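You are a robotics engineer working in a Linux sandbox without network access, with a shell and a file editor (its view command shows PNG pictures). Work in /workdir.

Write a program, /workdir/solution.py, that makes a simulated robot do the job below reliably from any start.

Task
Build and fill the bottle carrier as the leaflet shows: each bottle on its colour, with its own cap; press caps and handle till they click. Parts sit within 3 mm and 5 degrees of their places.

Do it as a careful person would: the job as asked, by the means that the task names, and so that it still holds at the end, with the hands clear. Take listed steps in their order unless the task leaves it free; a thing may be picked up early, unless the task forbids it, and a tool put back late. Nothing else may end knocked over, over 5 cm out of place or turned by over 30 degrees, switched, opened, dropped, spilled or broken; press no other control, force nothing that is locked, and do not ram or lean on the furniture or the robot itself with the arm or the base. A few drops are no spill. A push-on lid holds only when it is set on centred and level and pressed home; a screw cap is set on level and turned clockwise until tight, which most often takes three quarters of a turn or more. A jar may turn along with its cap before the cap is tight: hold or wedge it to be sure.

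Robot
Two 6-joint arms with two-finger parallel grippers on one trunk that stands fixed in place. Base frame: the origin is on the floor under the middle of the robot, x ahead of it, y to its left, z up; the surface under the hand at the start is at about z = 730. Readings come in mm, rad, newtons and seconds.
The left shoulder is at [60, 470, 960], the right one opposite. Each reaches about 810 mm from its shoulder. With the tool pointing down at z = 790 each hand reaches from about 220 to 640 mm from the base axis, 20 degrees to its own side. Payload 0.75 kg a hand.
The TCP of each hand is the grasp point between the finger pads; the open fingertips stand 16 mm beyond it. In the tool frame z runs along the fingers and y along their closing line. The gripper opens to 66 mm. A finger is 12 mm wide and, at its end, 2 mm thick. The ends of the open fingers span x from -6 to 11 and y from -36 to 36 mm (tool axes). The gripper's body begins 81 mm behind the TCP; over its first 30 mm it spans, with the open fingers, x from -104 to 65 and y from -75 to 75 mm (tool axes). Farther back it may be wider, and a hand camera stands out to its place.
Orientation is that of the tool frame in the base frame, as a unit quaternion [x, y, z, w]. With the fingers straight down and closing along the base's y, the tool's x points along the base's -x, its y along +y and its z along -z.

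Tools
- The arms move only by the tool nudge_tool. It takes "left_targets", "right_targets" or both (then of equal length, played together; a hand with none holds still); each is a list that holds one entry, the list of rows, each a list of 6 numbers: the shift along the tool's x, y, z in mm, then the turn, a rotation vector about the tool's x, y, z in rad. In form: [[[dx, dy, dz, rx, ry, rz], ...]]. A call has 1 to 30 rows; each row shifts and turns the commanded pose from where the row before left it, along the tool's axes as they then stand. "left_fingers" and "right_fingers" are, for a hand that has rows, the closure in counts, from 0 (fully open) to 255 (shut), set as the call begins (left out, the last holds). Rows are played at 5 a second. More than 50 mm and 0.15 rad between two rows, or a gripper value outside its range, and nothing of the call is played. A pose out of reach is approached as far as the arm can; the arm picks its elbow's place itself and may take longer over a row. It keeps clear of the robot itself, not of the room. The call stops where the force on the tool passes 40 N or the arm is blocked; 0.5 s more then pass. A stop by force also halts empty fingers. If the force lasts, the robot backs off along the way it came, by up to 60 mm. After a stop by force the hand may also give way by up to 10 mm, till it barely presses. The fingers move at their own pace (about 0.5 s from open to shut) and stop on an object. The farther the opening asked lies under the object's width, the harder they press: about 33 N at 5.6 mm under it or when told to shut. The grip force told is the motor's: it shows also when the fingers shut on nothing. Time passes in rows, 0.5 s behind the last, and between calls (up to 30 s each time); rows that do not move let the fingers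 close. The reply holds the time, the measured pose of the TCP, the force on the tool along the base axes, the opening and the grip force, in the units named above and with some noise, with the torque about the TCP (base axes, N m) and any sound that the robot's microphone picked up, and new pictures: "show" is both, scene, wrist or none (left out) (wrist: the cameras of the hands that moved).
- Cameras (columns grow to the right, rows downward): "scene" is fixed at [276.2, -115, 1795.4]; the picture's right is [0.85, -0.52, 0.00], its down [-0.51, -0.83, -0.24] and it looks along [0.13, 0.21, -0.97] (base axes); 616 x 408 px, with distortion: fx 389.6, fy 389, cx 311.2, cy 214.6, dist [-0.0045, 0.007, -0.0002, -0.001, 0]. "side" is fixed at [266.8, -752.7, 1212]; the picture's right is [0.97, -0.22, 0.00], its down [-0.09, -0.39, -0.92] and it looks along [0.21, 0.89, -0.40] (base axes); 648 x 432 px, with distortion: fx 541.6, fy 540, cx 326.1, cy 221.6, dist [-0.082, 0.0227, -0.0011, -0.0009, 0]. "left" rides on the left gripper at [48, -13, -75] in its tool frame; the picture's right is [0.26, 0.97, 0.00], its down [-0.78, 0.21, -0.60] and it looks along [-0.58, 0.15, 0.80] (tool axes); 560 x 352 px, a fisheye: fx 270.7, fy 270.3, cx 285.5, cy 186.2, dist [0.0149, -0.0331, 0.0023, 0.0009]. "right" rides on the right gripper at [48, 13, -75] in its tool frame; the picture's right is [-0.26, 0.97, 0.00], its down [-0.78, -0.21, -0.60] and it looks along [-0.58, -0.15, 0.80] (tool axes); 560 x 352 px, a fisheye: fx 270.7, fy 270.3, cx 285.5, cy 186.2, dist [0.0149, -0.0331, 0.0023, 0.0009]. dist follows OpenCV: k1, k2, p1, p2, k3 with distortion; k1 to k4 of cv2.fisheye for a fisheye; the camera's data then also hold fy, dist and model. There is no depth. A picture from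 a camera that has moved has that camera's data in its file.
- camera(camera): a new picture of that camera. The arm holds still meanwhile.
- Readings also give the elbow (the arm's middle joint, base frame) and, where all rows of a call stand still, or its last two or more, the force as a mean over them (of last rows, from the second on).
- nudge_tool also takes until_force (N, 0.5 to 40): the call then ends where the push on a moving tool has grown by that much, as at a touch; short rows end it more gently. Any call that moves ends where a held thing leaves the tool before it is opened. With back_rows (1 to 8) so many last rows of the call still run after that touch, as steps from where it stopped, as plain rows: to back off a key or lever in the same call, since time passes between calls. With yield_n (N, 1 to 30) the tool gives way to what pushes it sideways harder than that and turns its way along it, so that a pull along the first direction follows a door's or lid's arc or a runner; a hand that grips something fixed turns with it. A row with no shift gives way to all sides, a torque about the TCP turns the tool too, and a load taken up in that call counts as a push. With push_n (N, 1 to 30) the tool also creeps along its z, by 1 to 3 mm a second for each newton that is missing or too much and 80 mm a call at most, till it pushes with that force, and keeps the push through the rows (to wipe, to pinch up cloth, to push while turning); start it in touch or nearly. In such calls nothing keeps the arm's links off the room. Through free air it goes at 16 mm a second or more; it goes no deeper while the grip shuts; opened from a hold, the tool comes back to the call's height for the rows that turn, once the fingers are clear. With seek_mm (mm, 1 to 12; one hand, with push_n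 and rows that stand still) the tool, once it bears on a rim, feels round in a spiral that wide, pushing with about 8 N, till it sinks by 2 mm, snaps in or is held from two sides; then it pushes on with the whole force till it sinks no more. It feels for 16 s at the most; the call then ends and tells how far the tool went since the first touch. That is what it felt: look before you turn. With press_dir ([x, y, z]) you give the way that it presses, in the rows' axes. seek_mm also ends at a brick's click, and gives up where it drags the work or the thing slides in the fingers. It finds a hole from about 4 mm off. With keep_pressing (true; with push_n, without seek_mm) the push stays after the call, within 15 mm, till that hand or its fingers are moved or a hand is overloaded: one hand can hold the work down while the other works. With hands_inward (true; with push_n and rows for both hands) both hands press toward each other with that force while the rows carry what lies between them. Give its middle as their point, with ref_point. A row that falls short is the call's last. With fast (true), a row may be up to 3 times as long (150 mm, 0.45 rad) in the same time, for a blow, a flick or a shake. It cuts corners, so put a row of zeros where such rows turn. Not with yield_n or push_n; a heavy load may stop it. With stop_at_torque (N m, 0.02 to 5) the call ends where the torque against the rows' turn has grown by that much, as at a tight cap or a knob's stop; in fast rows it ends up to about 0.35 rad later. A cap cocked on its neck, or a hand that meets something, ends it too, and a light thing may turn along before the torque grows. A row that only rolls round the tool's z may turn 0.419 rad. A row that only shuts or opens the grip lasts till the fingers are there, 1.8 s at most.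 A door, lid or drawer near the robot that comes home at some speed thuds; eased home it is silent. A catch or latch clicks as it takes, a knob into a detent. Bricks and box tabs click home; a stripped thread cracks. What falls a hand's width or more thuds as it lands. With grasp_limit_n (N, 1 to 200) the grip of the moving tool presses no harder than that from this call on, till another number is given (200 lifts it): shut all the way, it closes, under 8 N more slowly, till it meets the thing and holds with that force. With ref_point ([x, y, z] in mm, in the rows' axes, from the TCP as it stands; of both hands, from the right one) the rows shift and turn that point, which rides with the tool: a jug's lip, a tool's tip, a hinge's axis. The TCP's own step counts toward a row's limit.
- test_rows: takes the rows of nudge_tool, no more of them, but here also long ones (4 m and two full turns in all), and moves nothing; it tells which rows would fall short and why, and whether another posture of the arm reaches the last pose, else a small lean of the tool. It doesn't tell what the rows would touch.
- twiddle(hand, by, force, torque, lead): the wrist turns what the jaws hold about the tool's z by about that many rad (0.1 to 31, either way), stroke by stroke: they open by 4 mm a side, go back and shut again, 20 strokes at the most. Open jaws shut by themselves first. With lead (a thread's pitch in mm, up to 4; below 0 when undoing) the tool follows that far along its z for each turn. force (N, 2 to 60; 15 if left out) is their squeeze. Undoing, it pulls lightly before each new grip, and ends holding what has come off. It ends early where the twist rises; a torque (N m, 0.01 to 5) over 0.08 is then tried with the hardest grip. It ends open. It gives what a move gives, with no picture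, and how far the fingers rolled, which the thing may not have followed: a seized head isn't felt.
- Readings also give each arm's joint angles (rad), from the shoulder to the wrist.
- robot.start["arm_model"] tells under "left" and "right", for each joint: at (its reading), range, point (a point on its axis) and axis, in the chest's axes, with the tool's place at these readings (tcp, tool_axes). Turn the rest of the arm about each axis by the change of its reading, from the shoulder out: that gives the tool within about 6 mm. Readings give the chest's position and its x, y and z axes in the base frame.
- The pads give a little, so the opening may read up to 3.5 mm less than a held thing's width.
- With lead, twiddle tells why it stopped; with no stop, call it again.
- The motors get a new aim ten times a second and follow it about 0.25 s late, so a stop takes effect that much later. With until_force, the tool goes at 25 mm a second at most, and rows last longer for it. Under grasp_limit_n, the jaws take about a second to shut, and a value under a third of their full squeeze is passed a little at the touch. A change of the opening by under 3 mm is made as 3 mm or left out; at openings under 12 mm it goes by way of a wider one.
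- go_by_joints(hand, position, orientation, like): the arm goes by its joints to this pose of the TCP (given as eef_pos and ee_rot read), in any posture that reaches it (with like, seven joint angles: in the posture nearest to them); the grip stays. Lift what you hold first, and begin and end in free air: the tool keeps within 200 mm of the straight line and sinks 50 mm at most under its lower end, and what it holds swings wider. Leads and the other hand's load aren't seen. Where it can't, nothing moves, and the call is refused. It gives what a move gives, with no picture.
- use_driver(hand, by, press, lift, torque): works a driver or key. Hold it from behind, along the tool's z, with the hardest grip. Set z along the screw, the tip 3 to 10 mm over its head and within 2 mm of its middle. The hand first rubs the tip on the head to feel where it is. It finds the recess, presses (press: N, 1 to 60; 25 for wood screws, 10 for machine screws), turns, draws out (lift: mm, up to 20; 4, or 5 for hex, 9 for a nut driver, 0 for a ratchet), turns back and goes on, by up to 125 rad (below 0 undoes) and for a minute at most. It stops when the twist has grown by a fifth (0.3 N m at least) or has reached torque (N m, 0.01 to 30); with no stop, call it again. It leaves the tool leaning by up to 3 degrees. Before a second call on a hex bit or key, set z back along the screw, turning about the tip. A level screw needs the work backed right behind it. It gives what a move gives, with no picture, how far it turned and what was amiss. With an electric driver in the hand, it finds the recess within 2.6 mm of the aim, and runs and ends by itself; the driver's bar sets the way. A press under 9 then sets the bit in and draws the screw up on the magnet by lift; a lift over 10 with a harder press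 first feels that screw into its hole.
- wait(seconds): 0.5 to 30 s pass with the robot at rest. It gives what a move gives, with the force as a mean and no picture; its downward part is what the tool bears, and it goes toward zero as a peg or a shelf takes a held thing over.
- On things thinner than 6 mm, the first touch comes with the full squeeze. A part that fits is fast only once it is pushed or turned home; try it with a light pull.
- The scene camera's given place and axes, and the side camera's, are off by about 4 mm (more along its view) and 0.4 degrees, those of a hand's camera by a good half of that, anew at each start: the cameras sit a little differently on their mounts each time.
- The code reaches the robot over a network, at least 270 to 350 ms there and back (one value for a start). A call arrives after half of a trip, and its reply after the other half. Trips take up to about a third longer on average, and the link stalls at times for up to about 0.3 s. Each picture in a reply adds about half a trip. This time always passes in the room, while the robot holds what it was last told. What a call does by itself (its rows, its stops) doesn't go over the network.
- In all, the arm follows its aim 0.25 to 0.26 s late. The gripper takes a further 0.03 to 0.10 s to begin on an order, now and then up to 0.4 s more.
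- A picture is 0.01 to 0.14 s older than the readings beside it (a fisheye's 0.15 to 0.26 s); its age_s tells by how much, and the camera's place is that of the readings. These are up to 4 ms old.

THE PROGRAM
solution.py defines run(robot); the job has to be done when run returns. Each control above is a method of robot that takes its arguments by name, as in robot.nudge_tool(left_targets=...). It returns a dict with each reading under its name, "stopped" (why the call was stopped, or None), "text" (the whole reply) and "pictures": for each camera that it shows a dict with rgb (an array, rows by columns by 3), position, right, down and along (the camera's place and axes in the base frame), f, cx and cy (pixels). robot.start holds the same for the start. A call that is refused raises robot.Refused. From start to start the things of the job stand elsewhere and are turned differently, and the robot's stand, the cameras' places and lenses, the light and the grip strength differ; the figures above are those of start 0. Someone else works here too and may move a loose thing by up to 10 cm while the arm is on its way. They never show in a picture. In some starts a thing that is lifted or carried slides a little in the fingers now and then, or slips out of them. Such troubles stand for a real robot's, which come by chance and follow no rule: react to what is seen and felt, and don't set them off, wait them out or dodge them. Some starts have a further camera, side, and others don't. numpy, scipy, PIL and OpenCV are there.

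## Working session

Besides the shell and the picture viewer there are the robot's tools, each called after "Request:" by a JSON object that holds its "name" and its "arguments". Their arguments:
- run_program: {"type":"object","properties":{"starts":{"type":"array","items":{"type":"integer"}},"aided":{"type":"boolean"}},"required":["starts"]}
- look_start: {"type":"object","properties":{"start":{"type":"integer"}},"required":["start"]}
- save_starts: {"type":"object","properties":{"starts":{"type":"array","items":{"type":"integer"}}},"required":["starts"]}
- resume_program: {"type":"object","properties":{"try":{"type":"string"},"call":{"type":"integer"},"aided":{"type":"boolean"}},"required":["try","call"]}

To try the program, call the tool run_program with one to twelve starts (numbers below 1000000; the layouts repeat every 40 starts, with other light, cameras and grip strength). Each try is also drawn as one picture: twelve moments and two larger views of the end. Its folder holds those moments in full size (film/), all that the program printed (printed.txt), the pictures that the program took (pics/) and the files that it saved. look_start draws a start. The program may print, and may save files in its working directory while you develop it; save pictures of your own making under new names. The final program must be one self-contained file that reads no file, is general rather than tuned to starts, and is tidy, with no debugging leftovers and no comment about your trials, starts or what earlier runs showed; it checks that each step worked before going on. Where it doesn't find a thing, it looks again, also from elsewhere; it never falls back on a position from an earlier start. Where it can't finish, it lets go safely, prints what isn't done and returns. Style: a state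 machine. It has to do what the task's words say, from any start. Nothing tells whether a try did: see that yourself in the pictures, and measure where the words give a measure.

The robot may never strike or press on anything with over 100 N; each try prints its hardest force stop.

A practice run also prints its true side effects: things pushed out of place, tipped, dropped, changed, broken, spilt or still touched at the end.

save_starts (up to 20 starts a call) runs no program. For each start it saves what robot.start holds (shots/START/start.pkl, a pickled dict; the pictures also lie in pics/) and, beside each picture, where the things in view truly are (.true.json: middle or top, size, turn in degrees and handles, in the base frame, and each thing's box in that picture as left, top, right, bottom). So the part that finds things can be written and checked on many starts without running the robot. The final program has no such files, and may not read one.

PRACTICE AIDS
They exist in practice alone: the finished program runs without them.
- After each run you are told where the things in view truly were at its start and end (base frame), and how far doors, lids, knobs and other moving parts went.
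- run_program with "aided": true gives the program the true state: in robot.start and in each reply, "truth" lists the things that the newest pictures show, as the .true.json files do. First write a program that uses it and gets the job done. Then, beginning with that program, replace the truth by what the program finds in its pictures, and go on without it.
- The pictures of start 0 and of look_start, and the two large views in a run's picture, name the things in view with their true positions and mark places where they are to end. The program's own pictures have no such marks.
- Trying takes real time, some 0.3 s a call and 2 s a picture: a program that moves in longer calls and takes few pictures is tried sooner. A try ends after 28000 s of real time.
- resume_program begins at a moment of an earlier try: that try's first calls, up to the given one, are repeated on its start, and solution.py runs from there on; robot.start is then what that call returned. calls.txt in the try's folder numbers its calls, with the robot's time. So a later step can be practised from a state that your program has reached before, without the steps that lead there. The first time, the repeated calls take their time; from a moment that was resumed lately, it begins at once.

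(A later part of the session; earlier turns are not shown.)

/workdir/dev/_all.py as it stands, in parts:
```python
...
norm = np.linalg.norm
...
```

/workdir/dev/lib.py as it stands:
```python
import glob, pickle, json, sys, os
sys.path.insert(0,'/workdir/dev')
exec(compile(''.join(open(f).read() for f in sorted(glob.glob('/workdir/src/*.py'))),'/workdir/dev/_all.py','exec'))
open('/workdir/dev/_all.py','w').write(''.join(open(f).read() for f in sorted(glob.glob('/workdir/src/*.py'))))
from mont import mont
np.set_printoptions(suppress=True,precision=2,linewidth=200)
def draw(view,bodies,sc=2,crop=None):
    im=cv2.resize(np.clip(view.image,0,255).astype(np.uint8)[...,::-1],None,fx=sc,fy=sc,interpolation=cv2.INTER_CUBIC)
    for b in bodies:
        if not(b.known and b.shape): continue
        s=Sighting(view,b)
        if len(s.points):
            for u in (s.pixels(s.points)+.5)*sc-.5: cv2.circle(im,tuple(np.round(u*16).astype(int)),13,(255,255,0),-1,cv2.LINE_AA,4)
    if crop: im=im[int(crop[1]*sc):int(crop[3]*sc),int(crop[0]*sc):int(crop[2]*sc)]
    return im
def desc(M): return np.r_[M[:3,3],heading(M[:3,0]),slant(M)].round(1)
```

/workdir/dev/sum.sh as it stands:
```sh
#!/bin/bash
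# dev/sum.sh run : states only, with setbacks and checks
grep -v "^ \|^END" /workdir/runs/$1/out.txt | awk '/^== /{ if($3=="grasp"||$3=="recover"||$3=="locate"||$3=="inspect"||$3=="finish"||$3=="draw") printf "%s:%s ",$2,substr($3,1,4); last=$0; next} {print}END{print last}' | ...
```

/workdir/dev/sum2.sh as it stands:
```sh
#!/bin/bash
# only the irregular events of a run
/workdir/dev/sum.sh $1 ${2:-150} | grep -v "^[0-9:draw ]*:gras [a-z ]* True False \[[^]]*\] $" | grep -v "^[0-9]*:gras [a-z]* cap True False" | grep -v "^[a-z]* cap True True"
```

Request:
{"name": "run_program", "arguments": {"starts": [40,41,42,43,44,45,46,47,48,49,50,51], "aided": false}}

```text
start 40: the program ran to its end; ended at 1379 s after 742 calls; force stops 0; side effects: none; picture: runs/031_start40/film.png
truly, at the start (base frame, mm): plywood carrier base middle [528.0, 112.0, 755.0], turned -91.0 degrees; long divider middle [578.0, -170.0, 766.0], turned -88.0 degrees; short divider middle [522.0, -127.0, 766.0], turned -88.0 degrees; short divider middle [467.0, -128.0, 766.0], turned -88.0 degrees; picnic name plate middle [496.0, -250.0, 765.0], turned -88.0 degrees; red juice bottle middle [575.0, 375.0, 789.0], turned -90.0 degrees; orange juice bottle middle [652.0, 451.0, 789.0], turned -90.0 degrees; yellow juice bottle middle [575.0, 299.0, 789.0], turned -90.0 degrees; green juice bottle middle [652.0, 299.0, 789.0], turned -90.0 degrees; blue juice bottle middle [575.0, 451.0, 789.0], turned -90.0 degrees; purple juice bottle middle [652.0, 375.0, 789.0], turned -90.0 degrees; red juice cap middle [513.0, 287.0, 744.0], turned -90.0 degrees; orange juice cap middle [319.0, 287.0, 738.0], turned -78.0 degrees; yellow juice cap middle [513.0, 427.0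, 744.0], turned -90.0 degrees; green juice cap middle [465.0, 463.0, 744.0], turned -90.0 degrees; blue juice cap middle [507.0, 345.0, 744.0], turned -23.0 degrees
truly, at the end (base frame, mm): plywood carrier base middle [309.0, 30.0, 755.0], turned -88.0 degrees; long divider middle [313.0, 30.0, 767.0], turned -88.0 degrees; short divider middle [312.0, 62.0, 767.0], turned -178.0 degrees; short divider middle [314.0, -2.0, 767.0], turned -178.0 degrees; picnic name plate middle [238.0, 28.0, 771.0], turned -88.0 degrees; red juice bottle middle [345.0, 95.0, 790.0], turned -118.0 degrees; orange juice bottle middle [348.0, 31.0, 790.0], turned -132.0 degrees; yellow juice bottle middle [349.0, -33.0, 790.0], turned -134.0 degrees; green juice bottle middle [280.0, 92.0, 790.0], turned -133.0 degrees; blue juice bottle middle [281.0, 29.0, 790.0], turned -133.0 degrees; purple juice bottle middle [283.0, -35.0, 790.0], turned -148.0 degrees; red juice cap middle [345.0, 95.0, 842.0], turned -72.0 degrees; orange juice cap middle [348.0, 31.0, 842.0], turned -107.0 degrees; yellow juice cap middle [349.0, -33.0, 842.0], turned 167.0 degrees; green juice cap middle [280.0, 92.0, 842.0], turned 153.0 degrees; blue juice cap middle [281.0, 29.0, 842.0], turned -81.0 degrees

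start 41: the program ran to its end; ended at 1383 s after 750 calls; force stops 0; side effects: none; picture: runs/031_start41/film.png
truly, at the start (base frame, mm): plywood carrier base middle [578.0, 63.0, 755.0], turned 5.0 degrees; long divider middle [584.0, -193.0, 766.0], turned -96.0 degrees; short divider middle [533.0, -143.0, 766.0], turned -96.0 degrees; short divider middle [479.0, -138.0, 766.0], turned -96.0 degrees; picnic name plate middle [491.0, -262.0, 765.0], turned -96.0 degrees; red juice bottle middle [575.0, 375.0, 789.0], turned -90.0 degrees; orange juice bottle middle [652.0, 451.0, 789.0], turned -90.0 degrees; yellow juice bottle middle [575.0, 299.0, 789.0], turned -90.0 degrees; green juice bottle middle [652.0, 299.0, 789.0], turned -90.0 degrees; blue juice bottle middle [575.0, 451.0, 789.0], turned -90.0 degrees; purple juice bottle middle [652.0, 375.0, 789.0], turned -90.0 degrees; red juice cap middle [497.0, 299.0, 744.0], turned 107.0 degrees; orange juice cap middle [377.0, 278.0, 738.0], turned 72.0 degrees; yellow juice cap middle [517.0, 463.0, 744.0], turned 97.0 degrees; green juice cap middle [465.0, 463.0, 744.0], turned -90.0 degrees; blue juice cap middle [513.0, 357.0, 744.0], turned -90.0 degrees
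truly, at the end (base frame, mm): plywood carrier base middle [318.0, 35.0, 755.0], turned 89.0 degrees; long divider middle [314.0, 35.0, 767.0], turned -91.0 degrees; short divider middle [314.0, 2.0, 767.0], turned 179.0 degrees; short divider middle [315.0, 67.0, 767.0], turned 179.0 degrees; picnic name plate middle [388.0, 34.0, 771.0], turned 88.0 degrees; red juice bottle middle [279.0, -28.0, 790.0], turned -136.0 degrees; orange juice bottle middle [281.0, 36.0, 790.0], turned -151.0 degrees; yellow juice bottle middle [283.0, 98.0, 790.0], turned -106.0 degrees; green juice bottle middle [346.0, -30.0, 790.0], turned -151.0 degrees; blue juice bottle middle [347.0, 34.0, 790.0], turned -136.0 degrees; purple juice bottle middle [348.0, 99.0, 790.0], turned 135.0 degrees; red juice cap middle [279.0, -28.0, 842.0], turned 61.0 degrees; orange juice cap middle [281.0, 36.0, 842.0], turned 41.0 degrees; yellow juice cap middle [283.0, 98.0, 842.0], turned -23.0 degrees; green juice cap middle [346.0, -30.0, 842.0], turned 151.0 degrees; blue juice cap middle [347.0, 34.0, 842.0], turned -136.0 degrees

start 42: the program ran to its end; ended at 1243 s after 679 calls; force stops 0; side effects: none; picture: runs/031_start42/film.png
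truly, at the start (base frame, mm): plywood carrier base middle [530.0, 72.0, 755.0], turned -173.0 degrees; long divider middle [521.0, -169.0, 766.0], turned -91.0 degrees; short divider middle [467.0, -123.0, 766.0], turned -91.0 degrees; short divider middle [412.0, -122.0, 766.0], turned -91.0 degrees; picnic name plate middle [435.0, -246.0, 765.0], turned -91.0 degrees; red juice bottle middle [525.0, 375.0, 789.0], turned -90.0 degrees; orange juice bottle middle [602.0, 451.0, 789.0], turned -90.0 degrees; yellow juice bottle middle [525.0, 299.0, 789.0], turned -90.0 degrees; green juice bottle middle [602.0, 299.0, 789.0], turned -90.0 degrees; blue juice bottle middle [525.0, 451.0, 789.0], turned -90.0 degrees; purple juice bottle middle [602.0, 375.0, 789.0], turned -90.0 degrees; red juice cap middle [463.0, 287.0, 744.0], turned -90.0 degrees; orange juice cap middle [239.0, 312.0, 738.0], turned 112.0 degrees; yellow juice cap middle [463.0, 427.0, 744.0], turned -90.0 degrees; green juice cap middle [415.0, 463.0, 744.0], turned -90.0 degrees; blue juice cap middle [463.0, 357.0, 744.0], turned -90.0 degrees
truly, at the end (base frame, mm): plywood carrier base middle [288.0, 40.0, 755.0], turned 89.0 degrees; long divider middle [283.0, 40.0, 767.0], turned -91.0 degrees; short divider middle [283.0, 7.0, 767.0], turned 179.0 degrees; short divider middle [284.0, 73.0, 767.0], turned 179.0 degrees; picnic name plate middle [358.0, 39.0, 771.0], turned 89.0 degrees; red juice bottle middle [250.0, -23.0, 790.0], turned -122.0 degrees; orange juice bottle middle [251.0, 40.0, 790.0], turned -152.0 degrees; yellow juice bottle middle [251.0, 104.0, 790.0], turned -107.0 degrees; green juice bottle middle [316.0, -25.0, 790.0], turned -152.0 degrees;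 blue juice bottle middle [317.0, 38.0, 790.0], turned -137.0 degrees; purple juice bottle middle [317.0, 104.0, 790.0], turned -136.0 degrees; red juice cap middle [250.0, -23.0, 842.0], turned -76.0 degrees; orange juice cap middle [251.0, 40.0, 842.0], turned 50.0 degrees; yellow juice cap middle [251.0, 104.0, 842.0], turned -149.0 degrees; green juice cap middle [316.0, -25.0, 842.0], turned 149.0 degrees; blue juice cap middle [317.0, 38.0, 842.0], turned -137.0 degrees

start 43: the program ran to its end; ended at 1290 s after 689 calls; force stops 0; side effects: none; picture: runs/031_start43/film.png
truly, at the start (base frame, mm): plywood carrier base middle [558.0, 110.0, 755.0], turned -96.0 degrees; long divider middle [574.0, -182.0, 766.0], turned -87.0 degrees; short divider middle [516.0, -140.0, 766.0], turned -87.0 degrees; short divider middle [461.0, -143.0, 766.0], turned -87.0 degrees; picnic name plate middle [493.0, -264.0, 765.0], turned -87.0 degrees; red juice bottle middle [593.0, 379.0, 789.0], turned -88.0 degrees; orange juice bottle middle [667.0, 458.0, 789.0], turned -88.0 degrees; yellow juice bottle middle [596.0, 303.0, 789.0], turned -88.0 degrees; green juice bottle middle [673.0, 306.0, 789.0], turned -88.0 degrees; blue juice bottle middle [590.0, 455.0, 789.0], turned -88.0 degrees; purple juice bottle middle [670.0, 382.0, 789.0], turned -88.0 degrees; red juice cap middle [535.0, 289.0, 744.0], turned -88.0 degrees; orange juice cap middle [485.0, 323.0, 744.0], turned -88.0 degrees; yellow juice cap middle [529.0, 429.0, 744.0], turned -88.0 degrees; green juice cap middle [480.0, 463.0, 744.0], turned -88.0 degrees; blue juice cap middle [532.0, 359.0, 744.0], turned -88.0 degrees
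truly, at the end (base frame, mm): plywood carrier base middle [316.0, 29.0, 755.0], turned -87.0 degrees; long divider middle [320.0, 29.0, 767.0], turned -87.0 degrees; short divider middle [318.0, 62.0, 767.0], turned -177.0 degrees; short divider middle [321.0, -3.0, 767.0], turned -177.0 degrees; picnic name plate middle [244.0, 26.0, 771.0], turned -87.0 degrees; red juice bottle middle [349.0, 94.0, 790.0], turned -116.0 degrees; orange juice bottle middle [353.0, 31.0, 790.0], turned -130.0 degrees; yellow juice bottle middle [356.0, -34.0, 790.0], turned -130.0 degrees; green juice bottle middle [284.0, 91.0, 790.0], turned -130.0 degrees; blue juice bottle middle [287.0, 26.0, 790.0], turned -130.0 degrees; purple juice bottle middle [289.0, -37.0, 790.0], turned -156.0 degrees; red juice cap middle [349.0, 94.0, 842.0], turned -85.0 degrees; orange juice cap middle [353.0, 31.0, 842.0], turned -130.0 degrees; yellow juice cap middle [356.0, -34.0, 842.0], turned -98.0 degrees; green juice cap middle [284.0, 91.0, 842.0], turned -83.0 degrees; blue juice cap middle [287.0, 26.0, 842.0], turned -129.0 degrees

start 44: the program ran to its end; ended at 1386 s after 747 calls; force stops 0; side effects: none; picture: runs/031_start44/film.png
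truly, at the start (base frame, mm): plywood carrier base middle [562.0, 120.0, 755.0], turned -86.0 degrees; long divider middle [571.0, -178.0, 766.0], turned -89.0 degrees; short divider middle [516.0, -134.0, 766.0], turned -89.0 degrees; short divider middle [461.0, -135.0, 766.0], turned -89.0 degrees; picnic name plate middle [487.0, -257.0, 765.0], turned -89.0 degrees; red juice bottle middle [583.0, 388.0, 789.0], turned -88.0 degrees; orange juice bottle middle [657.0, 467.0, 789.0], turned -88.0 degrees; yellow juice bottle middle [586.0, 312.0, 789.0], turned -88.0 degrees; green juice bottle middle [663.0, 315.0, 789.0], turned -88.0 degrees; blue juice bottle middle [580.0, 463.0, 789.0], turned -88.0 degrees; purple juice bottle middle [660.0, 391.0, 789.0], turned -88.0 degrees; red juice cap middle [525.0, 297.0, 744.0], turned -88.0 degrees; orange juice cap middle [407.0, 212.0, 738.0], turned -137.0 degrees; yellow juice cap middle [519.0, 437.0, 744.0], turned -88.0 degrees; green juice cap middle [469.0, 471.0, 744.0], turned -88.0 degrees; blue juice cap middle [522.0, 367.0, 744.0], turned -88.0 degrees
truly, at the end (base frame, mm): plywood carrier base middle [305.0, 29.0, 755.0], turned -88.0 degrees; long divider middle [309.0, 29.0, 767.0], turned -88.0 degrees; short divider middle [307.0, 60.0, 767.0], turned -178.0 degrees; short divider middle [309.0, -4.0, 767.0], turned -178.0 degrees; picnic name plate middle [235.0, 26.0, 771.0], turned -88.0 degrees; red juice bottle middle [339.0, 94.0, 790.0], turned -116.0 degrees; orange juice bottle middle [342.0, 31.0, 790.0], turned -131.0 degrees; yellow juice bottle middle [344.0, -34.0, 790.0], turned -131.0 degrees; green juice bottle middle [273.0, 94.0, 790.0], turned -131.0 degrees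; blue juice bottle middle [276.0, 29.0, 790.0], turned -132.0 degrees; purple juice bottle middle [278.0, -35.0, 790.0], turned -147.0 degrees; red juice cap middle [339.0, 94.0, 842.0], turned -86.0 degrees; orange juice cap middle [342.0, 31.0, 842.0], turned -151.0 degrees; yellow juice cap middle [344.0, -34.0, 842.0], turned -117.0 degrees; green juice cap middle [273.0, 94.0, 842.0], turned -95.0 degrees; blue juice cap middle [276.0, 29.0, 842.0], turned -132.0 degrees

start 45: the program ran to its end; ended at 1225 s after 706 calls; force stops 0; side effects: none; picture: runs/031_start45/film.png
truly, at the start (base frame, mm): plywood carrier base middle [518.0, 18.0, 755.0], turned -12.0 degrees; long divider middle [528.0, -281.0, 766.0], turned -87.0 degrees; short divider middle [470.0, -240.0, 766.0], turned -87.0 degrees; short divider middle [415.0, -243.0, 766.0], turned -87.0 degrees; picnic name plate middle [448.0, -365.0, 765.0], turned -87.0 degrees; red juice bottle middle [525.0, 275.0, 789.0], turned -90.0 degrees; orange juice bottle middle [602.0, 351.0, 789.0], turned -90.0 degrees; yellow juice bottle middle [525.0, 199.0, 789.0], turned -90.0 degrees; green juice bottle middle [602.0, 199.0, 789.0], turned -90.0 degrees; blue juice bottle middle [499.0, 361.0, 789.0], turned 137.0 degrees; purple juice bottle middle [602.0, 275.0, 789.0], turned -90.0 degrees; red juice cap middle [463.0, 187.0, 744.0], turned -90.0 degrees; orange juice cap middle [300.0, 181.0, 738.0], turned 177.0 degrees; yellow juice cap middle [430.0, 309.0, 744.0], turned 75.0 degrees; green juice cap middle [384.0, 416.0, 738.0], turned -104.0 degrees; blue juice cap middle [463.0, 257.0, 744.0], turned -90.0 degrees
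truly, at the end (base frame, mm): plywood carrier base middle [308.0, 22.0, 755.0], turned -88.0 degrees; long divider middle [312.0, 22.0, 767.0], turned -88.0 degrees; short divider middle [311.0, 54.0, 767.0], turned -178.0 degrees; short divider middle [314.0, -11.0, 767.0], turned -178.0 degrees; picnic name plate middle [238.0, 19.0, 771.0], turned -88.0 degrees; red juice bottle middle [342.0, 89.0, 790.0], turned -118.0 degrees; orange juice bottle middle [344.0, 23.0, 790.0], turned -133.0 degrees; yellow juice bottle middle [348.0, -42.0, 790.0], turned -89.0 degrees; green juice bottle middle [276.0, 86.0, 790.0], turned -88.0 degrees; blue juice bottle middle [278.0, 20.0, 790.0], turned 114.0 degrees; purple juice bottle middle [279.0, -43.0, 790.0], turned -148.0 degrees; red juice cap middle [342.0, 89.0, 842.0], turned -72.0 degrees; orange juice cap middle [344.0, 23.0, 842.0], turned -135.0 degrees; yellow juice cap middle [348.0, -42.0, 842.0], turned -13.0 degrees; green juice cap middle [276.0, 86.0, 842.0], turned -118.0 degrees; blue juice cap middle [278.0, 20.0, 842.0], turned -118.0 degrees

start 46: the program ran to its end; ended at 1234 s after 699 calls; force stops 0; side effects: none; picture: runs/031_start46/film.png
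truly, at the start (base frame, mm): plywood carrier base middle [521.0, 40.0, 755.0], turned -9.0 degrees; long divider middle [576.0, -239.0, 766.0], turned -92.0 degrees; short divider middle [523.0, -191.0, 766.0], turned -92.0 degrees; short divider middle [468.0, -189.0, 766.0], turned -92.0 degrees; picnic name plate middle [488.0, -313.0, 765.0], turned -92.0 degrees; red juice bottle middle [575.0, 325.0, 789.0], turned -90.0 degrees; orange juice bottle middle [652.0, 401.0, 789.0], turned -90.0 degrees; yellow juice bottle middle [575.0, 249.0, 789.0], turned -90.0 degrees; green juice bottle middle [652.0, 249.0, 789.0], turned -90.0 degrees; blue juice bottle middle [575.0, 401.0, 789.0], turned -90.0 degrees; purple juice bottle middle [652.0, 325.0, 789.0], turned -90.0 degrees; red juice cap middle [513.0, 237.0, 744.0], turned -90.0 degrees; orange juice cap middle [335.0, 240.0, 738.0], turned -19.0 degrees; yellow juice cap middle [513.0, 377.0, 744.0], turned -90.0 degrees; green juice cap middle [465.0, 413.0, 744.0], turned -90.0 degrees; blue juice cap middle [513.0, 307.0, 744.0], turned -90.0 degrees
truly, at the end (base frame, mm): plywood carrier base middle [310.0, 22.0, 755.0], turned -88.0 degrees; long divider middle [314.0, 23.0, 767.0], turned -88.0 degrees; short divider middle [312.0, 54.0, 767.0], turned -178.0 degrees; short divider middle [315.0, -10.0, 767.0], turned -178.0 degrees; picnic name plate middle [240.0, 21.0, 771.0], turned -88.0 degrees; red juice bottle middle [344.0, 87.0, 790.0], turned -118.0 degrees; orange juice bottle middle [348.0, 22.0, 790.0], turned -133.0 degrees; yellow juice bottle middle [349.0, -40.0, 790.0], turned -88.0 degrees; green juice bottle middle [277.0, 85.0, 790.0], turned -133.0 degrees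; blue juice bottle middle [281.0, 20.0, 790.0], turned -134.0 degrees; purple juice bottle middle [282.0, -44.0, 790.0], turned -164.0 degrees; red juice cap middle [344.0, 87.0, 842.0], turned -73.0 degrees; orange juice cap middle [348.0, 22.0, 842.0], turned -33.0 degrees; yellow juice cap middle [349.0, -40.0, 842.0], turned -89.0 degrees; green juice cap middle [277.0, 85.0, 842.0], turned 136.0 degrees; blue juice cap middle [281.0, 20.0, 842.0], turned -133.0 degrees

start 47: the program ran to its end; ended at 1382 s after 769 calls; force stops 0; side effects: none; picture: runs/031_start47/film.png
truly, at the start (base frame, mm): plywood carrier base middle [508.0, -2.0, 755.0], turned -95.0 degrees; long divider middle [530.0, -285.0, 766.0], turned -90.0 degrees; short divider middle [475.0, -240.0, 766.0], turned -90.0 degrees; short divider middle [420.0, -240.0, 766.0], turned -90.0 degrees; picnic name plate middle [445.0, -363.0, 765.0], turned -90.0 degrees; red juice bottle middle [539.0, 276.0, 789.0], turned -92.0 degrees; orange juice bottle middle [618.0, 349.0, 789.0], turned -92.0 degrees; yellow juice bottle middle [537.0, 200.0, 789.0], turned -92.0 degrees; green juice bottle middle [614.0, 197.0, 789.0], turned -92.0 degrees; blue juice bottle middle [541.0, 351.0, 789.0], turned -92.0 degrees; purple juice bottle middle [616.0, 273.0, 789.0], turned -92.0 degrees; red juice cap middle [474.0, 189.0, 744.0], turned -92.0 degrees; orange juice cap middle [278.0, 260.0, 738.0], turned 91.0 degrees; yellow juice cap middle [415.0, 302.0, 744.0], turned -66.0 degrees; green juice cap middle [431.0, 367.0, 744.0], turned -92.0 degrees; blue juice cap middle [476.0, 259.0, 744.0], turned -92.0 degrees
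truly, at the end (base frame, mm): plywood carrier base middle [320.0, 17.0, 755.0], turned -93.0 degrees; long divider middle [325.0, 17.0, 767.0], turned -93.0 degrees; short divider middle [326.0, 49.0, 767.0], turned 177.0 degrees; short divider middle [322.0, -15.0, 767.0], turned 177.0 degrees; picnic name plate middle [249.0, 22.0, 771.0], turned -93.0 degrees; red juice bottle middle [361.0, 81.0, 790.0], turned -125.0 degrees; orange juice bottle middle [358.0, 15.0, 790.0], turned -108.0 degrees; yellow juice bottle middle [355.0, -49.0, 790.0], turned -94.0 degrees; green juice bottle middle [296.0, 82.0, 790.0], turned -139.0 degrees; blue juice bottle middle [291.0, 19.0, 790.0], turned -125.0 degrees; purple juice bottle middle [289.0, -45.0, 790.0], turned -170.0 degrees; red juice cap middle [361.0, 81.0, 842.0], turned -65.0 degrees; orange juice cap middle [358.0, 15.0, 842.0], turned 88.0 degrees; yellow juice cap middle [355.0, -49.0, 842.0], turned -129.0 degrees; green juice cap middle [296.0, 82.0, 842.0], turned -94.0 degrees; blue juice cap middle [291.0, 19.0, 842.0], turned -125.0 degrees

start 48: the program ran to its end; ended at 1229 s after 688 calls; force stops 0; side effects: none; picture: runs/031_start48/film.png
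truly, at the start (base frame, mm): plywood carrier base middle [470.0, -12.0, 755.0], turned 2.0 degrees; long divider middle [575.0, -298.0, 766.0], turned -96.0 degrees; short divider middle [525.0, -248.0, 766.0], turned -96.0 degrees; short divider middle [470.0, -242.0, 766.0], turned -96.0 degrees; picnic name plate middle [482.0, -367.0, 765.0], turned -96.0 degrees; red juice bottle middle [575.0, 275.0, 789.0], turned -90.0 degrees; orange juice bottle middle [652.0, 351.0, 789.0], turned -90.0 degrees; yellow juice bottle middle [575.0, 199.0, 789.0], turned -90.0 degrees; green juice bottle middle [652.0, 199.0, 789.0], turned -90.0 degrees; blue juice bottle middle [575.0, 351.0, 789.0], turned -90.0 degrees; purple juice bottle middle [652.0, 275.0, 789.0], turned -90.0 degrees; red juice cap middle [513.0, 187.0, 744.0], turned -90.0 degrees; orange juice cap middle [465.0, 223.0, 744.0], turned -90.0 degrees; yellow juice cap middle [426.0, 413.0, 738.0], turned -10.0 degrees; green juice cap middle [465.0, 363.0, 744.0], turned -90.0 degrees; blue juice cap middle [513.0, 257.0, 744.0], turned -90.0 degrees
truly, at the end (base frame, mm): plywood carrier base middle [297.0, -16.0, 755.0], turned -86.0 degrees; long divider middle [302.0, -16.0, 767.0], turned -86.0 degrees; short divider middle [300.0, 16.0, 767.0], turned -176.0 degrees; short divider middle [305.0, -48.0, 767.0], turned -176.0 degrees; picnic name plate middle [228.0, -21.0, 771.0], turned -86.0 degrees; red juice bottle middle [329.0, 51.0, 790.0], turned -100.0 degrees; orange juice bottle middle [335.0, -14.0, 790.0], turned -146.0 degrees; yellow juice bottle middle [341.0, -78.0, 790.0], turned 168.0 degrees; green juice bottle middle [264.0, 45.0, 790.0], turned -146.0 degrees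; blue juice bottle middle [268.0, -19.0, 790.0], turned -115.0 degrees; purple juice bottle middle [273.0, -83.0, 790.0], turned -161.0 degrees; red juice cap middle [329.0, 51.0, 842.0], turned -71.0 degrees; orange juice cap middle [335.0, -14.0, 842.0], turned -115.0 degrees; yellow juice cap middle [341.0, -78.0, 842.0], turned 8.0 degrees; green juice cap middle [264.0, 45.0, 842.0], turned 122.0 degrees; blue juice cap middle [268.0, -19.0, 842.0], turned -113.0 degrees

start 49: the program ran to its end; ended at 1227 s after 698 calls; force stops 0; side effects: none; picture: runs/031_start49/film.png
truly, at the start (base frame, mm): plywood carrier base middle [509.0, 10.0, 755.0], turned -21.0 degrees; long divider middle [585.0, -274.0, 766.0], turned -98.0 degrees; short divider middle [537.0, -222.0, 766.0], turned -98.0 degrees; short divider middle [483.0, -214.0, 766.0], turned -98.0 degrees; picnic name plate middle [490.0, -340.0, 765.0], turned -98.0 degrees; red juice bottle middle [575.0, 275.0, 789.0], turned -90.0 degrees; orange juice bottle middle [652.0, 351.0, 789.0], turned -90.0 degrees; yellow juice bottle middle [575.0, 199.0, 789.0], turned -90.0 degrees; green juice bottle middle [652.0, 199.0, 789.0], turned -90.0 degrees; blue juice bottle middle [575.0, 351.0, 789.0], turned -90.0 degrees; purple juice bottle middle [652.0, 275.0, 789.0], turned -90.0 degrees; red juice cap middle [504.0, 194.0, 744.0], turned 158.0 degrees; orange juice cap middle [377.0, 175.0, 738.0], turned 166.0 degrees; yellow juice cap middle [513.0, 327.0, 744.0], turned -90.0 degrees; green juice cap middle [465.0, 363.0, 744.0], turned -90.0 degrees; blue juice cap middle [513.0, 257.0, 744.0], turned -90.0 degrees
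truly, at the end (base frame, mm): plywood carrier base middle [305.0, 15.0, 755.0], turned -87.0 degrees; long divider middle [309.0, 15.0, 767.0], turned -87.0 degrees; short divider middle [308.0, 47.0, 767.0], turned -177.0 degrees; short divider middle [311.0, -17.0, 767.0], turned -177.0 degrees; picnic name plate middle [234.0, 11.0, 771.0], turned -87.0 degrees; red juice bottle middle [339.0, 81.0, 790.0], turned -117.0 degrees; orange juice bottle middle [342.0, 16.0, 790.0], turned -147.0 degrees; yellow juice bottle middle [345.0, -48.0, 790.0], turned -87.0 degrees; green juice bottle middle [273.0, 76.0, 790.0], turned -134.0 degrees; blue juice bottle middle [276.0, 14.0, 790.0], turned -117.0 degrees; purple juice bottle middle [278.0, -51.0, 790.0], turned -148.0 degrees; red juice cap middle [339.0, 81.0, 842.0], turned 161.0 degrees; orange juice cap middle [342.0, 16.0, 842.0], turned 155.0 degrees; yellow juice cap middle [345.0, -48.0, 842.0], turned -87.0 degrees; green juice cap middle [273.0, 76.0, 842.0], turned -95.0 degrees; blue juice cap middle [276.0, 14.0, 842.0], turned -131.0 degrees

start 50: the program ran to its end; ended at 1233 s after 697 calls; force stops 0; side effects: none; picture: runs/031_start50/film.png
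truly, at the start (base frame, mm): plywood carrier base middle [512.0, 53.0, 755.0], turned -92.0 degrees; long divider middle [528.0, -232.0, 766.0], turned -91.0 degrees; short divider middle [474.0, -186.0, 766.0], turned -91.0 degrees; short divider middle [419.0, -185.0, 766.0], turned -91.0 degrees; picnic name plate middle [441.0, -308.0, 765.0], turned -91.0 degrees; red juice bottle middle [537.0, 345.0, 789.0], turned -90.0 degrees; orange juice bottle middle [614.0, 421.0, 789.0], turned -90.0 degrees; yellow juice bottle middle [537.0, 269.0, 789.0], turned -90.0 degrees; green juice bottle middle [614.0, 269.0, 789.0], turned -90.0 degrees; blue juice bottle middle [537.0, 421.0, 789.0], turned -90.0 degrees; purple juice bottle middle [614.0, 345.0, 789.0], turned -90.0 degrees; red juice cap middle [475.0, 257.0, 744.0], turned -90.0 degrees; orange juice cap middle [427.0, 293.0, 744.0], turned -90.0 degrees; yellow juice cap middle [475.0, 397.0, 744.0], turned -90.0 degrees; green juice cap middle [418.0, 382.0, 744.0], turned -119.0 degrees; blue juice cap middle [475.0, 327.0, 744.0], turned -90.0 degrees
truly, at the end (base frame, mm): plywood carrier base middle [318.0, 30.0, 755.0], turned -87.0 degrees; long divider middle [322.0, 30.0, 767.0], turned -87.0 degrees; short divider middle [320.0, 63.0, 767.0], turned -177.0 degrees; short divider middle [325.0, -2.0, 767.0], turned -177.0 degrees; picnic name plate middle [248.0, 25.0, 771.0], turned -87.0 degrees; red juice bottle middle [351.0, 96.0, 790.0], turned -117.0 degrees; orange juice bottle middle [354.0, 31.0, 790.0], turned -152.0 degrees; yellow juice bottle middle [359.0, -32.0, 790.0], turned -132.0 degrees; green juice bottle middle [285.0, 91.0, 790.0], turned -132.0 degrees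; blue juice bottle middle [289.0, 27.0, 790.0], turned -132.0 degrees; purple juice bottle middle [293.0, -36.0, 790.0], turned -131.0 degrees; red juice cap middle [351.0, 96.0, 842.0], turned -56.0 degrees; orange juice cap middle [354.0, 31.0, 842.0], turned -132.0 degrees; yellow juice cap middle [359.0, -32.0, 842.0], turned 164.0 degrees; green juice cap middle [285.0, 91.0, 842.0], turned -165.0 degrees; blue juice cap middle [289.0, 27.0, 842.0], turned -132.0 degrees

start 51: the program ran to its end; ended at 1240 s after 707 calls; force stops 0; side effects: none; picture: runs/031_start51/film.png
truly, at the start (base frame, mm): plywood carrier base middle [634.0, 115.0, 755.0], turned -95.0 degrees; long divider middle [572.0, -185.0, 766.0], turned -90.0 degrees; short divider middle [517.0, -140.0, 766.0], turned -90.0 degrees; short divider middle [462.0, -139.0, 766.0], turned -90.0 degrees; picnic name plate middle [486.0, -263.0, 765.0], turned -90.0 degrees; red juice bottle middle [575.0, 375.0, 789.0], turned -90.0 degrees; orange juice bottle middle [652.0, 451.0, 789.0], turned -90.0 degrees; yellow juice bottle middle [575.0, 299.0, 789.0], turned -90.0 degrees; green juice bottle middle [652.0, 299.0, 789.0], turned -90.0 degrees; blue juice bottle middle [575.0, 451.0, 789.0], turned -90.0 degrees; purple juice bottle middle [652.0, 375.0, 789.0], turned -90.0 degrees; red juice cap middle [513.0, 287.0, 744.0], turned -90.0 degrees; orange juice cap middle [358.0, 319.0, 738.0], turned -175.0 degrees; yellow juice cap middle [440.0, 519.0, 738.0], turned 126.0 degrees; green juice cap middle [465.0, 463.0, 744.0], turned -90.0 degrees; blue juice cap middle [513.0, 357.0, 744.0], turned -90.0 degrees
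truly, at the end (base frame, mm): plywood carrier base middle [310.0, 28.0, 755.0], turned -87.0 degrees; long divider middle [314.0, 28.0, 767.0], turned -87.0 degrees; short divider middle [314.0, 61.0, 767.0], turned -178.0 degrees; short divider middle [316.0, -4.0, 767.0], turned -177.0 degrees; picnic name plate middle [239.0, 25.0, 771.0], turned -87.0 degrees; red juice bottle middle [346.0, 94.0, 790.0], turned -132.0 degrees; orange juice bottle middle [348.0, 30.0, 790.0], turned -147.0 degrees; yellow juice bottle middle [351.0, -34.0, 790.0], turned -132.0 degrees; green juice bottle middle [279.0, 91.0, 790.0], turned -133.0 degrees; blue juice bottle middle [281.0, 26.0, 790.0], turned -133.0 degrees; purple juice bottle middle [285.0, -38.0, 790.0], turned -147.0 degrees; red juice cap middle [346.0, 94.0, 842.0], turned -72.0 degrees; orange juice cap middle [348.0, 30.0, 842.0], turned 141.0 degrees; yellow juice cap middle [351.0, -34.0, 842.0], turned -24.0 degrees; green juice cap middle [279.0, 91.0, 842.0], turned -88.0 degrees; blue juice cap middle [281.0, 26.0, 842.0], turned -133.0 degrees
```

```bash
cd /workdir; rm -rf src_031; cp -r src src_031; for s in $(seq 40 51); do echo "--- $s: snaps $(grep -c 'snap' runs/031_start$s/out.txt) pops $(grep -c ' pop' runs/031_start$s/out.txt) $(grep -h 'not done\|built and filled' runs/031_start$s/out.txt)"; dev/sum2.sh 031_start$s 170; done
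```

```text
--- 40: snaps 7 pops 0 The carrier is built and filled.
679:insp 686:gras handle True False [0.2 0.2 1. 0.1 0. -0.1] 
handle True True [0. 0 0. 0. 0. -0.] 
733:insp 741:fini The carrier is built and filled.
== 742 report handle t=1379 real=1572 cpu=82
--- 41: snaps 7 pops 0 The carrier is built and filled.
207:gras green bottle False False [-0.8 -1.5 0 0 0 -0.] 
260:gras purple bottle False False [1.6 -2.5 0. 0 0 -0.] 
340:gras yellow bottle False False [-2.9 -1.2 0 0. 0. -0.] 
685:insp 693:gras handle True False [0.2 0.7 1.1 0.4 -0.1 -0.] 
handle True True [0. 0 0. 0 0 -0.] 
740:insp 749:fini The carrier is built and filled.
== 750 report handle t=1383 real=1576 cpu=87
--- 42: snaps 7 pops 0 The carrier is built and filled.
621:insp 628:gras handle True False [-0.3 -1.2 0.6 -0.4 -0.2 -0.] 
handle True True [0. 0. 0. 0. 0. -0.] 
669:insp 678:fini The carrier is built and filled.
== 679 report handle t=1243 real=1442 cpu=78
--- 43: snaps 7 pops 0 The carrier is built and filled.
592:insp 599:gras green bottle True False [0.4 -0.1 0 0 0 -0.] 
620:insp 626:gras handle True False [-0.1 0.5 1. 0.2 0.2 0.] 
handle True True [0. 0. 0. 0. 0 -0.] 
680:insp 688:fini The carrier is built and filled.
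== 689 report handle t=1290 real=1474 cpu=81
--- 44: snaps 7 pops 0 The carrier is built and filled.
517:gras grasp: the green cap is not as it was seen
524:reco 526:loca 529:gras green cap True False [0 0.2 1. -0.3 1.3 0.] [-1.9 -1.2 0.]
685:insp 692:gras handle True False [0.6 0. 1. 0 0 -0.] 
handle True True [0. 0. 0. 0. 0. -0.] 
738:insp 746:fini The carrier is built and filled.
== 747 report handle t=1386 real=1541 cpu=83
--- 45: snaps 7 pops 0 The carrier is built and filled.
648:insp 655:gras handle True False [-0.3 -0.3 1.1 -0.2 -0.1 0.] 
handle True True [0 0. 0. 0 0 0.] 
697:insp 705:fini The carrier is built and filled.
== 706 report handle t=1225 real=1403 cpu=79
--- 46: snaps 7 pops 0 The carrier is built and filled.
624:insp 631:gras handle True False [-0.6 -0.1 0.9 0 0.2 -0.2] 
handle True True [0. 0. 0. 0. 0. -0.] 
688:insp 697:fini The carrier is built and filled.
== 699 report handle t=1234 real=1406 cpu=75
--- 47: snaps 7 pops 0 The carrier is built and filled.
265:gras purple bottle False False [-2. -0.7 0. 0. 0 0.] 
474:gras orange cap True True [-0.1 -0.2 0. 0.1 0.5 -0.] [0.5 1.2 -0.]
703:insp 710:gras handle True False [-0.4 0.1 1. 0. 0.1 0.] 
handle True True [0. 0 0. 0 0. -0.] 
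760:insp 768:fini The carrier is built and filled.
== 769 report handle t=1382 real=1560 cpu=84
--- 48: snaps 7 pops 0 The carrier is built and filled.
192:gras green bottle False False [1.5 1.3 0. 0. 0. 0.] 
631:insp 638:gras handle True False [-0.7 -0.1 1.7 0 -0.2 -0.] 
handle True True [0. 0. 0 0. 0 -0.] 
679:insp 687:fini The carrier is built and filled.
== 688 report handle t=1229 real=1407 cpu=78
--- 49: snaps 7 pops 0 The carrier is built and filled.
31:draw 46:draw 59:gras long divider False False [-10.6 -0.9 21.9 0. 14. 0.7] 
632:insp 639:gras handle True False [-0.9 0.3 1. 0.2 0.2 -0.3] 
handle True True [0. 0. 0. 0 0. -0.] 
687:insp 696:fini The carrier is built and filled.
== 698 report handle t=1227 real=1412 cpu=79
--- 50: snaps 7 pops 0 The carrier is built and filled.
485:gras grasp: the green cap is not as it was seen
492:reco 494:loca 498:gras green cap True False [0. 0. 1.2 -0.7 0.8 0.] [0.7 0.2 0.]
629:insp 636:gras handle True False [-0.4 0.3 1.5 0.2 0.2 -0.2] 
handle True True [0. 0. 0. 0 0. -0.] 
686:insp 695:fini The carrier is built and filled.
== 697 report handle t=1233 real=1407 cpu=75
--- 51: snaps 7 pops 0 The carrier is built and filled.
398:gras grasp: the orange cap is not as it was seen
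404:reco 406:loca 410:gras orange cap True False [-0.1 -0.3 1.2 0.1 1.6 -0.] [-0.6 0.3 0.]
451:gras grasp: the yellow cap is not as it was seen
458:reco 460:loca 464:gras grasp: the yellow cap is not as it was seen
470:reco 472:loca 475:gras yellow cap True False [0. -0.3 1.3 2.1 1.3 -0.] [-0.3 0.2 0.]
639:insp 646:gras handle True False [-0.5 -0.3 0.8 -0.4 0.1 -0.] 
handle True True [0. 0 0. 0. 0. 0.] 
698:insp 706:fini The carrier is built and filled.
== 707 report handle t=1240 real=1412 cpu=77
```

View /workdir/runs/031_start47/film.png

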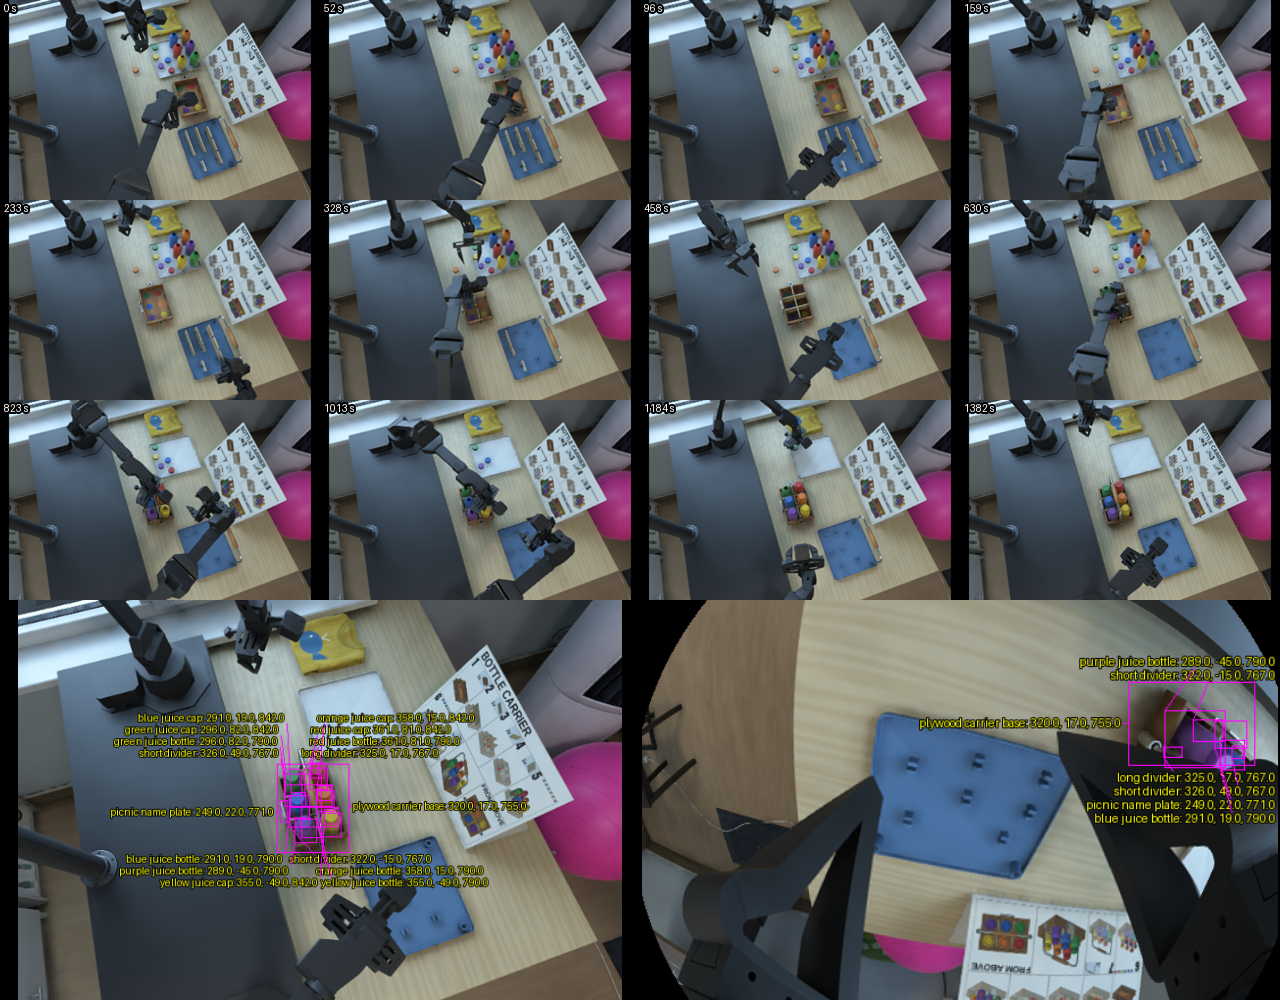

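```bash
cd /workdir; ls runs/031_start47; cat runs/031_start47/printed.txt | head; cat dev/ev.py | head -40; cat > dev/err.py <<'EOF'
"""bottle errors from the reported end positions: each line = start, base x y yaw, then x y of red orange yellow green blue purple"""
import sys,numpy as np
D=np.array([(64.*(i%3-1),33. if i<3 else -33.) for i in range(6)])
for l in sys.stdin:
    v=[float(x) for x in l.split()]
    if not v: continue
    s,bx,by,yaw=v[:4]; P=np.reshape(v[4:],(6,2)); best=None
    def err(a):
        R=np.array([[np.cos(a),-np.sin(a)],[np.sin(a),np.cos(a)]]); return (P-[bx,by])@R-[0,4.5]-D
    e=err(np.radians(yaw)); n=np.linalg.norm(e,axis=1)
    print(int(s),n.round(1),'max',n.max().round(1),'mean',e.mean(0).round(1))
EOF
python dev/err.py <<'EOF'
40 309 30 -88 345 95 348 31 349 -33 280 92 281 29 283 -35
41 318 35 89 279 -28 281 36 283 98 346 -30 347 34 348 99
42 288 40 89 250 -23 251 40 251 104 316 -25 317 38 317 104
43 316 29 -87 349 94 353 31 356 -34 284 91 287 26 289 -37
44 305 29 -88 339 94 342 31 344 -34 273 94 276 29 278 -35
45 308 22 -88 342 89 344 23 348 -42 276 86 278 20 279 -43
46 310 22 -88 344 87 348 22 349 -40 277 85 281 20 282 -44
47 320 17 -93 361 81 358 15 355 -49 296 82 291 19 289 -45
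48 297 -16 -86 329 51 335 -14 341 -78 264 45 268 -19 273 -83
49 305 15 -87 339 81 342 16 345 -48 273 76 276 14 278 -51
50 318 30 -87 351 96 354 31 359 -32 285 91 289 27 293 -36
51 310 28 -87 346 94 348 30 351 -34 279 91 281 26 285 -38
EOF
```

```text
calls.txt
ck
film
film.png
log.pkl
out.txt
ov
pics
printed.txt
solution.py
"""errors of END estimates against truth (aided runs)"""
from lib import *
import re
def truth_of(run,end=True):
    L=pickle.load(open(run+'/log.pkl','rb')); T={}
    for n,k,r in L:
        if isinstance(r,dict) and r.get('truth'):
            for t in r['truth']:
                key=t['name']
                if 'short' in key: continue
                T[key]=t
    return T
KEY={'carrier':'base','long divider':'long','name plate':'plate','handle':'handle'}
def err(name,d,T):
    k=KEY.get(name,name.replace(' ',' juice '))
    t=[t for n,t in T.items() if k in n]
    if not t: return None
    t=t[0]; c=np.array(t['centre'][:2])
    if name=='carrier': c=apply(shift(*c)@turn('z',t['yaw']),(0,4.5,0))[:2]
    return d[:2]-c
if __name__=='__main__':
  for run in sys.argv[1:]:
    T=truth_of(run); out=[]
    for l in open(run+'/out.txt'):
        m=re.match(r'END (.*?) \[(.*?)\]',l)
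        if m:
            e=err(m[1],np.array(m[2].split(),float),T)
            if e is not None: out.append(f"{''.join(w[:2] for w in m[1].split())}({e[0]:.0f},{e[1]:.0f})")
    print(run,' '.join(out))
40 [0.8 1.6 0.5 2.  0.5 0.3] max 2.0 mean [0.4 0.8]
41 [0.5 0.6 2.1 0.8 0.7 0.6] max 2.1 mean [-0.2 -0.5]
42 [0.7 0.8 0.9 0.8 1.6 0.8] max 1.6 mean [-0.4 -0.2]
43 [1.4 0.5 1.3 0.5 1.6 2. ] max 2.0 mean [ 0.7 -0.9]
44 [1.3 0.8 0.8 2.4 1.1 1.2] max 2.4 mean [-0.7 -0.8]
45 [2.1 1.5 1.4 1.6 1.8 2.8] max 2.8 mean [-0.1 -1.3]
46 [1.3 1.4 1.  2.3 1.1 2. ] max 2.3 mean [ 0.5 -1. ]
47 [2.1 0.6 0.9 1.2 0.7 0.9] max 2.1 mean [-0.4  0.5]
48 [1.1 0.9 2.3 0.9 1.2 1.2] max 2.3 mean [0.7 0.1]
49 [0.2 1.1 1.3 1.4 0.7 2. ] max 2.0 mean [ 0.5 -0.7]
50 [1.1 1.7 0.2 1.9 1.6 0.6] max 1.9 mean [ 0.7 -0.7]
51 [1.9 0.6 0.2 1.  0.7 0.6] max 1.9 mean [0.1 0.5]
```

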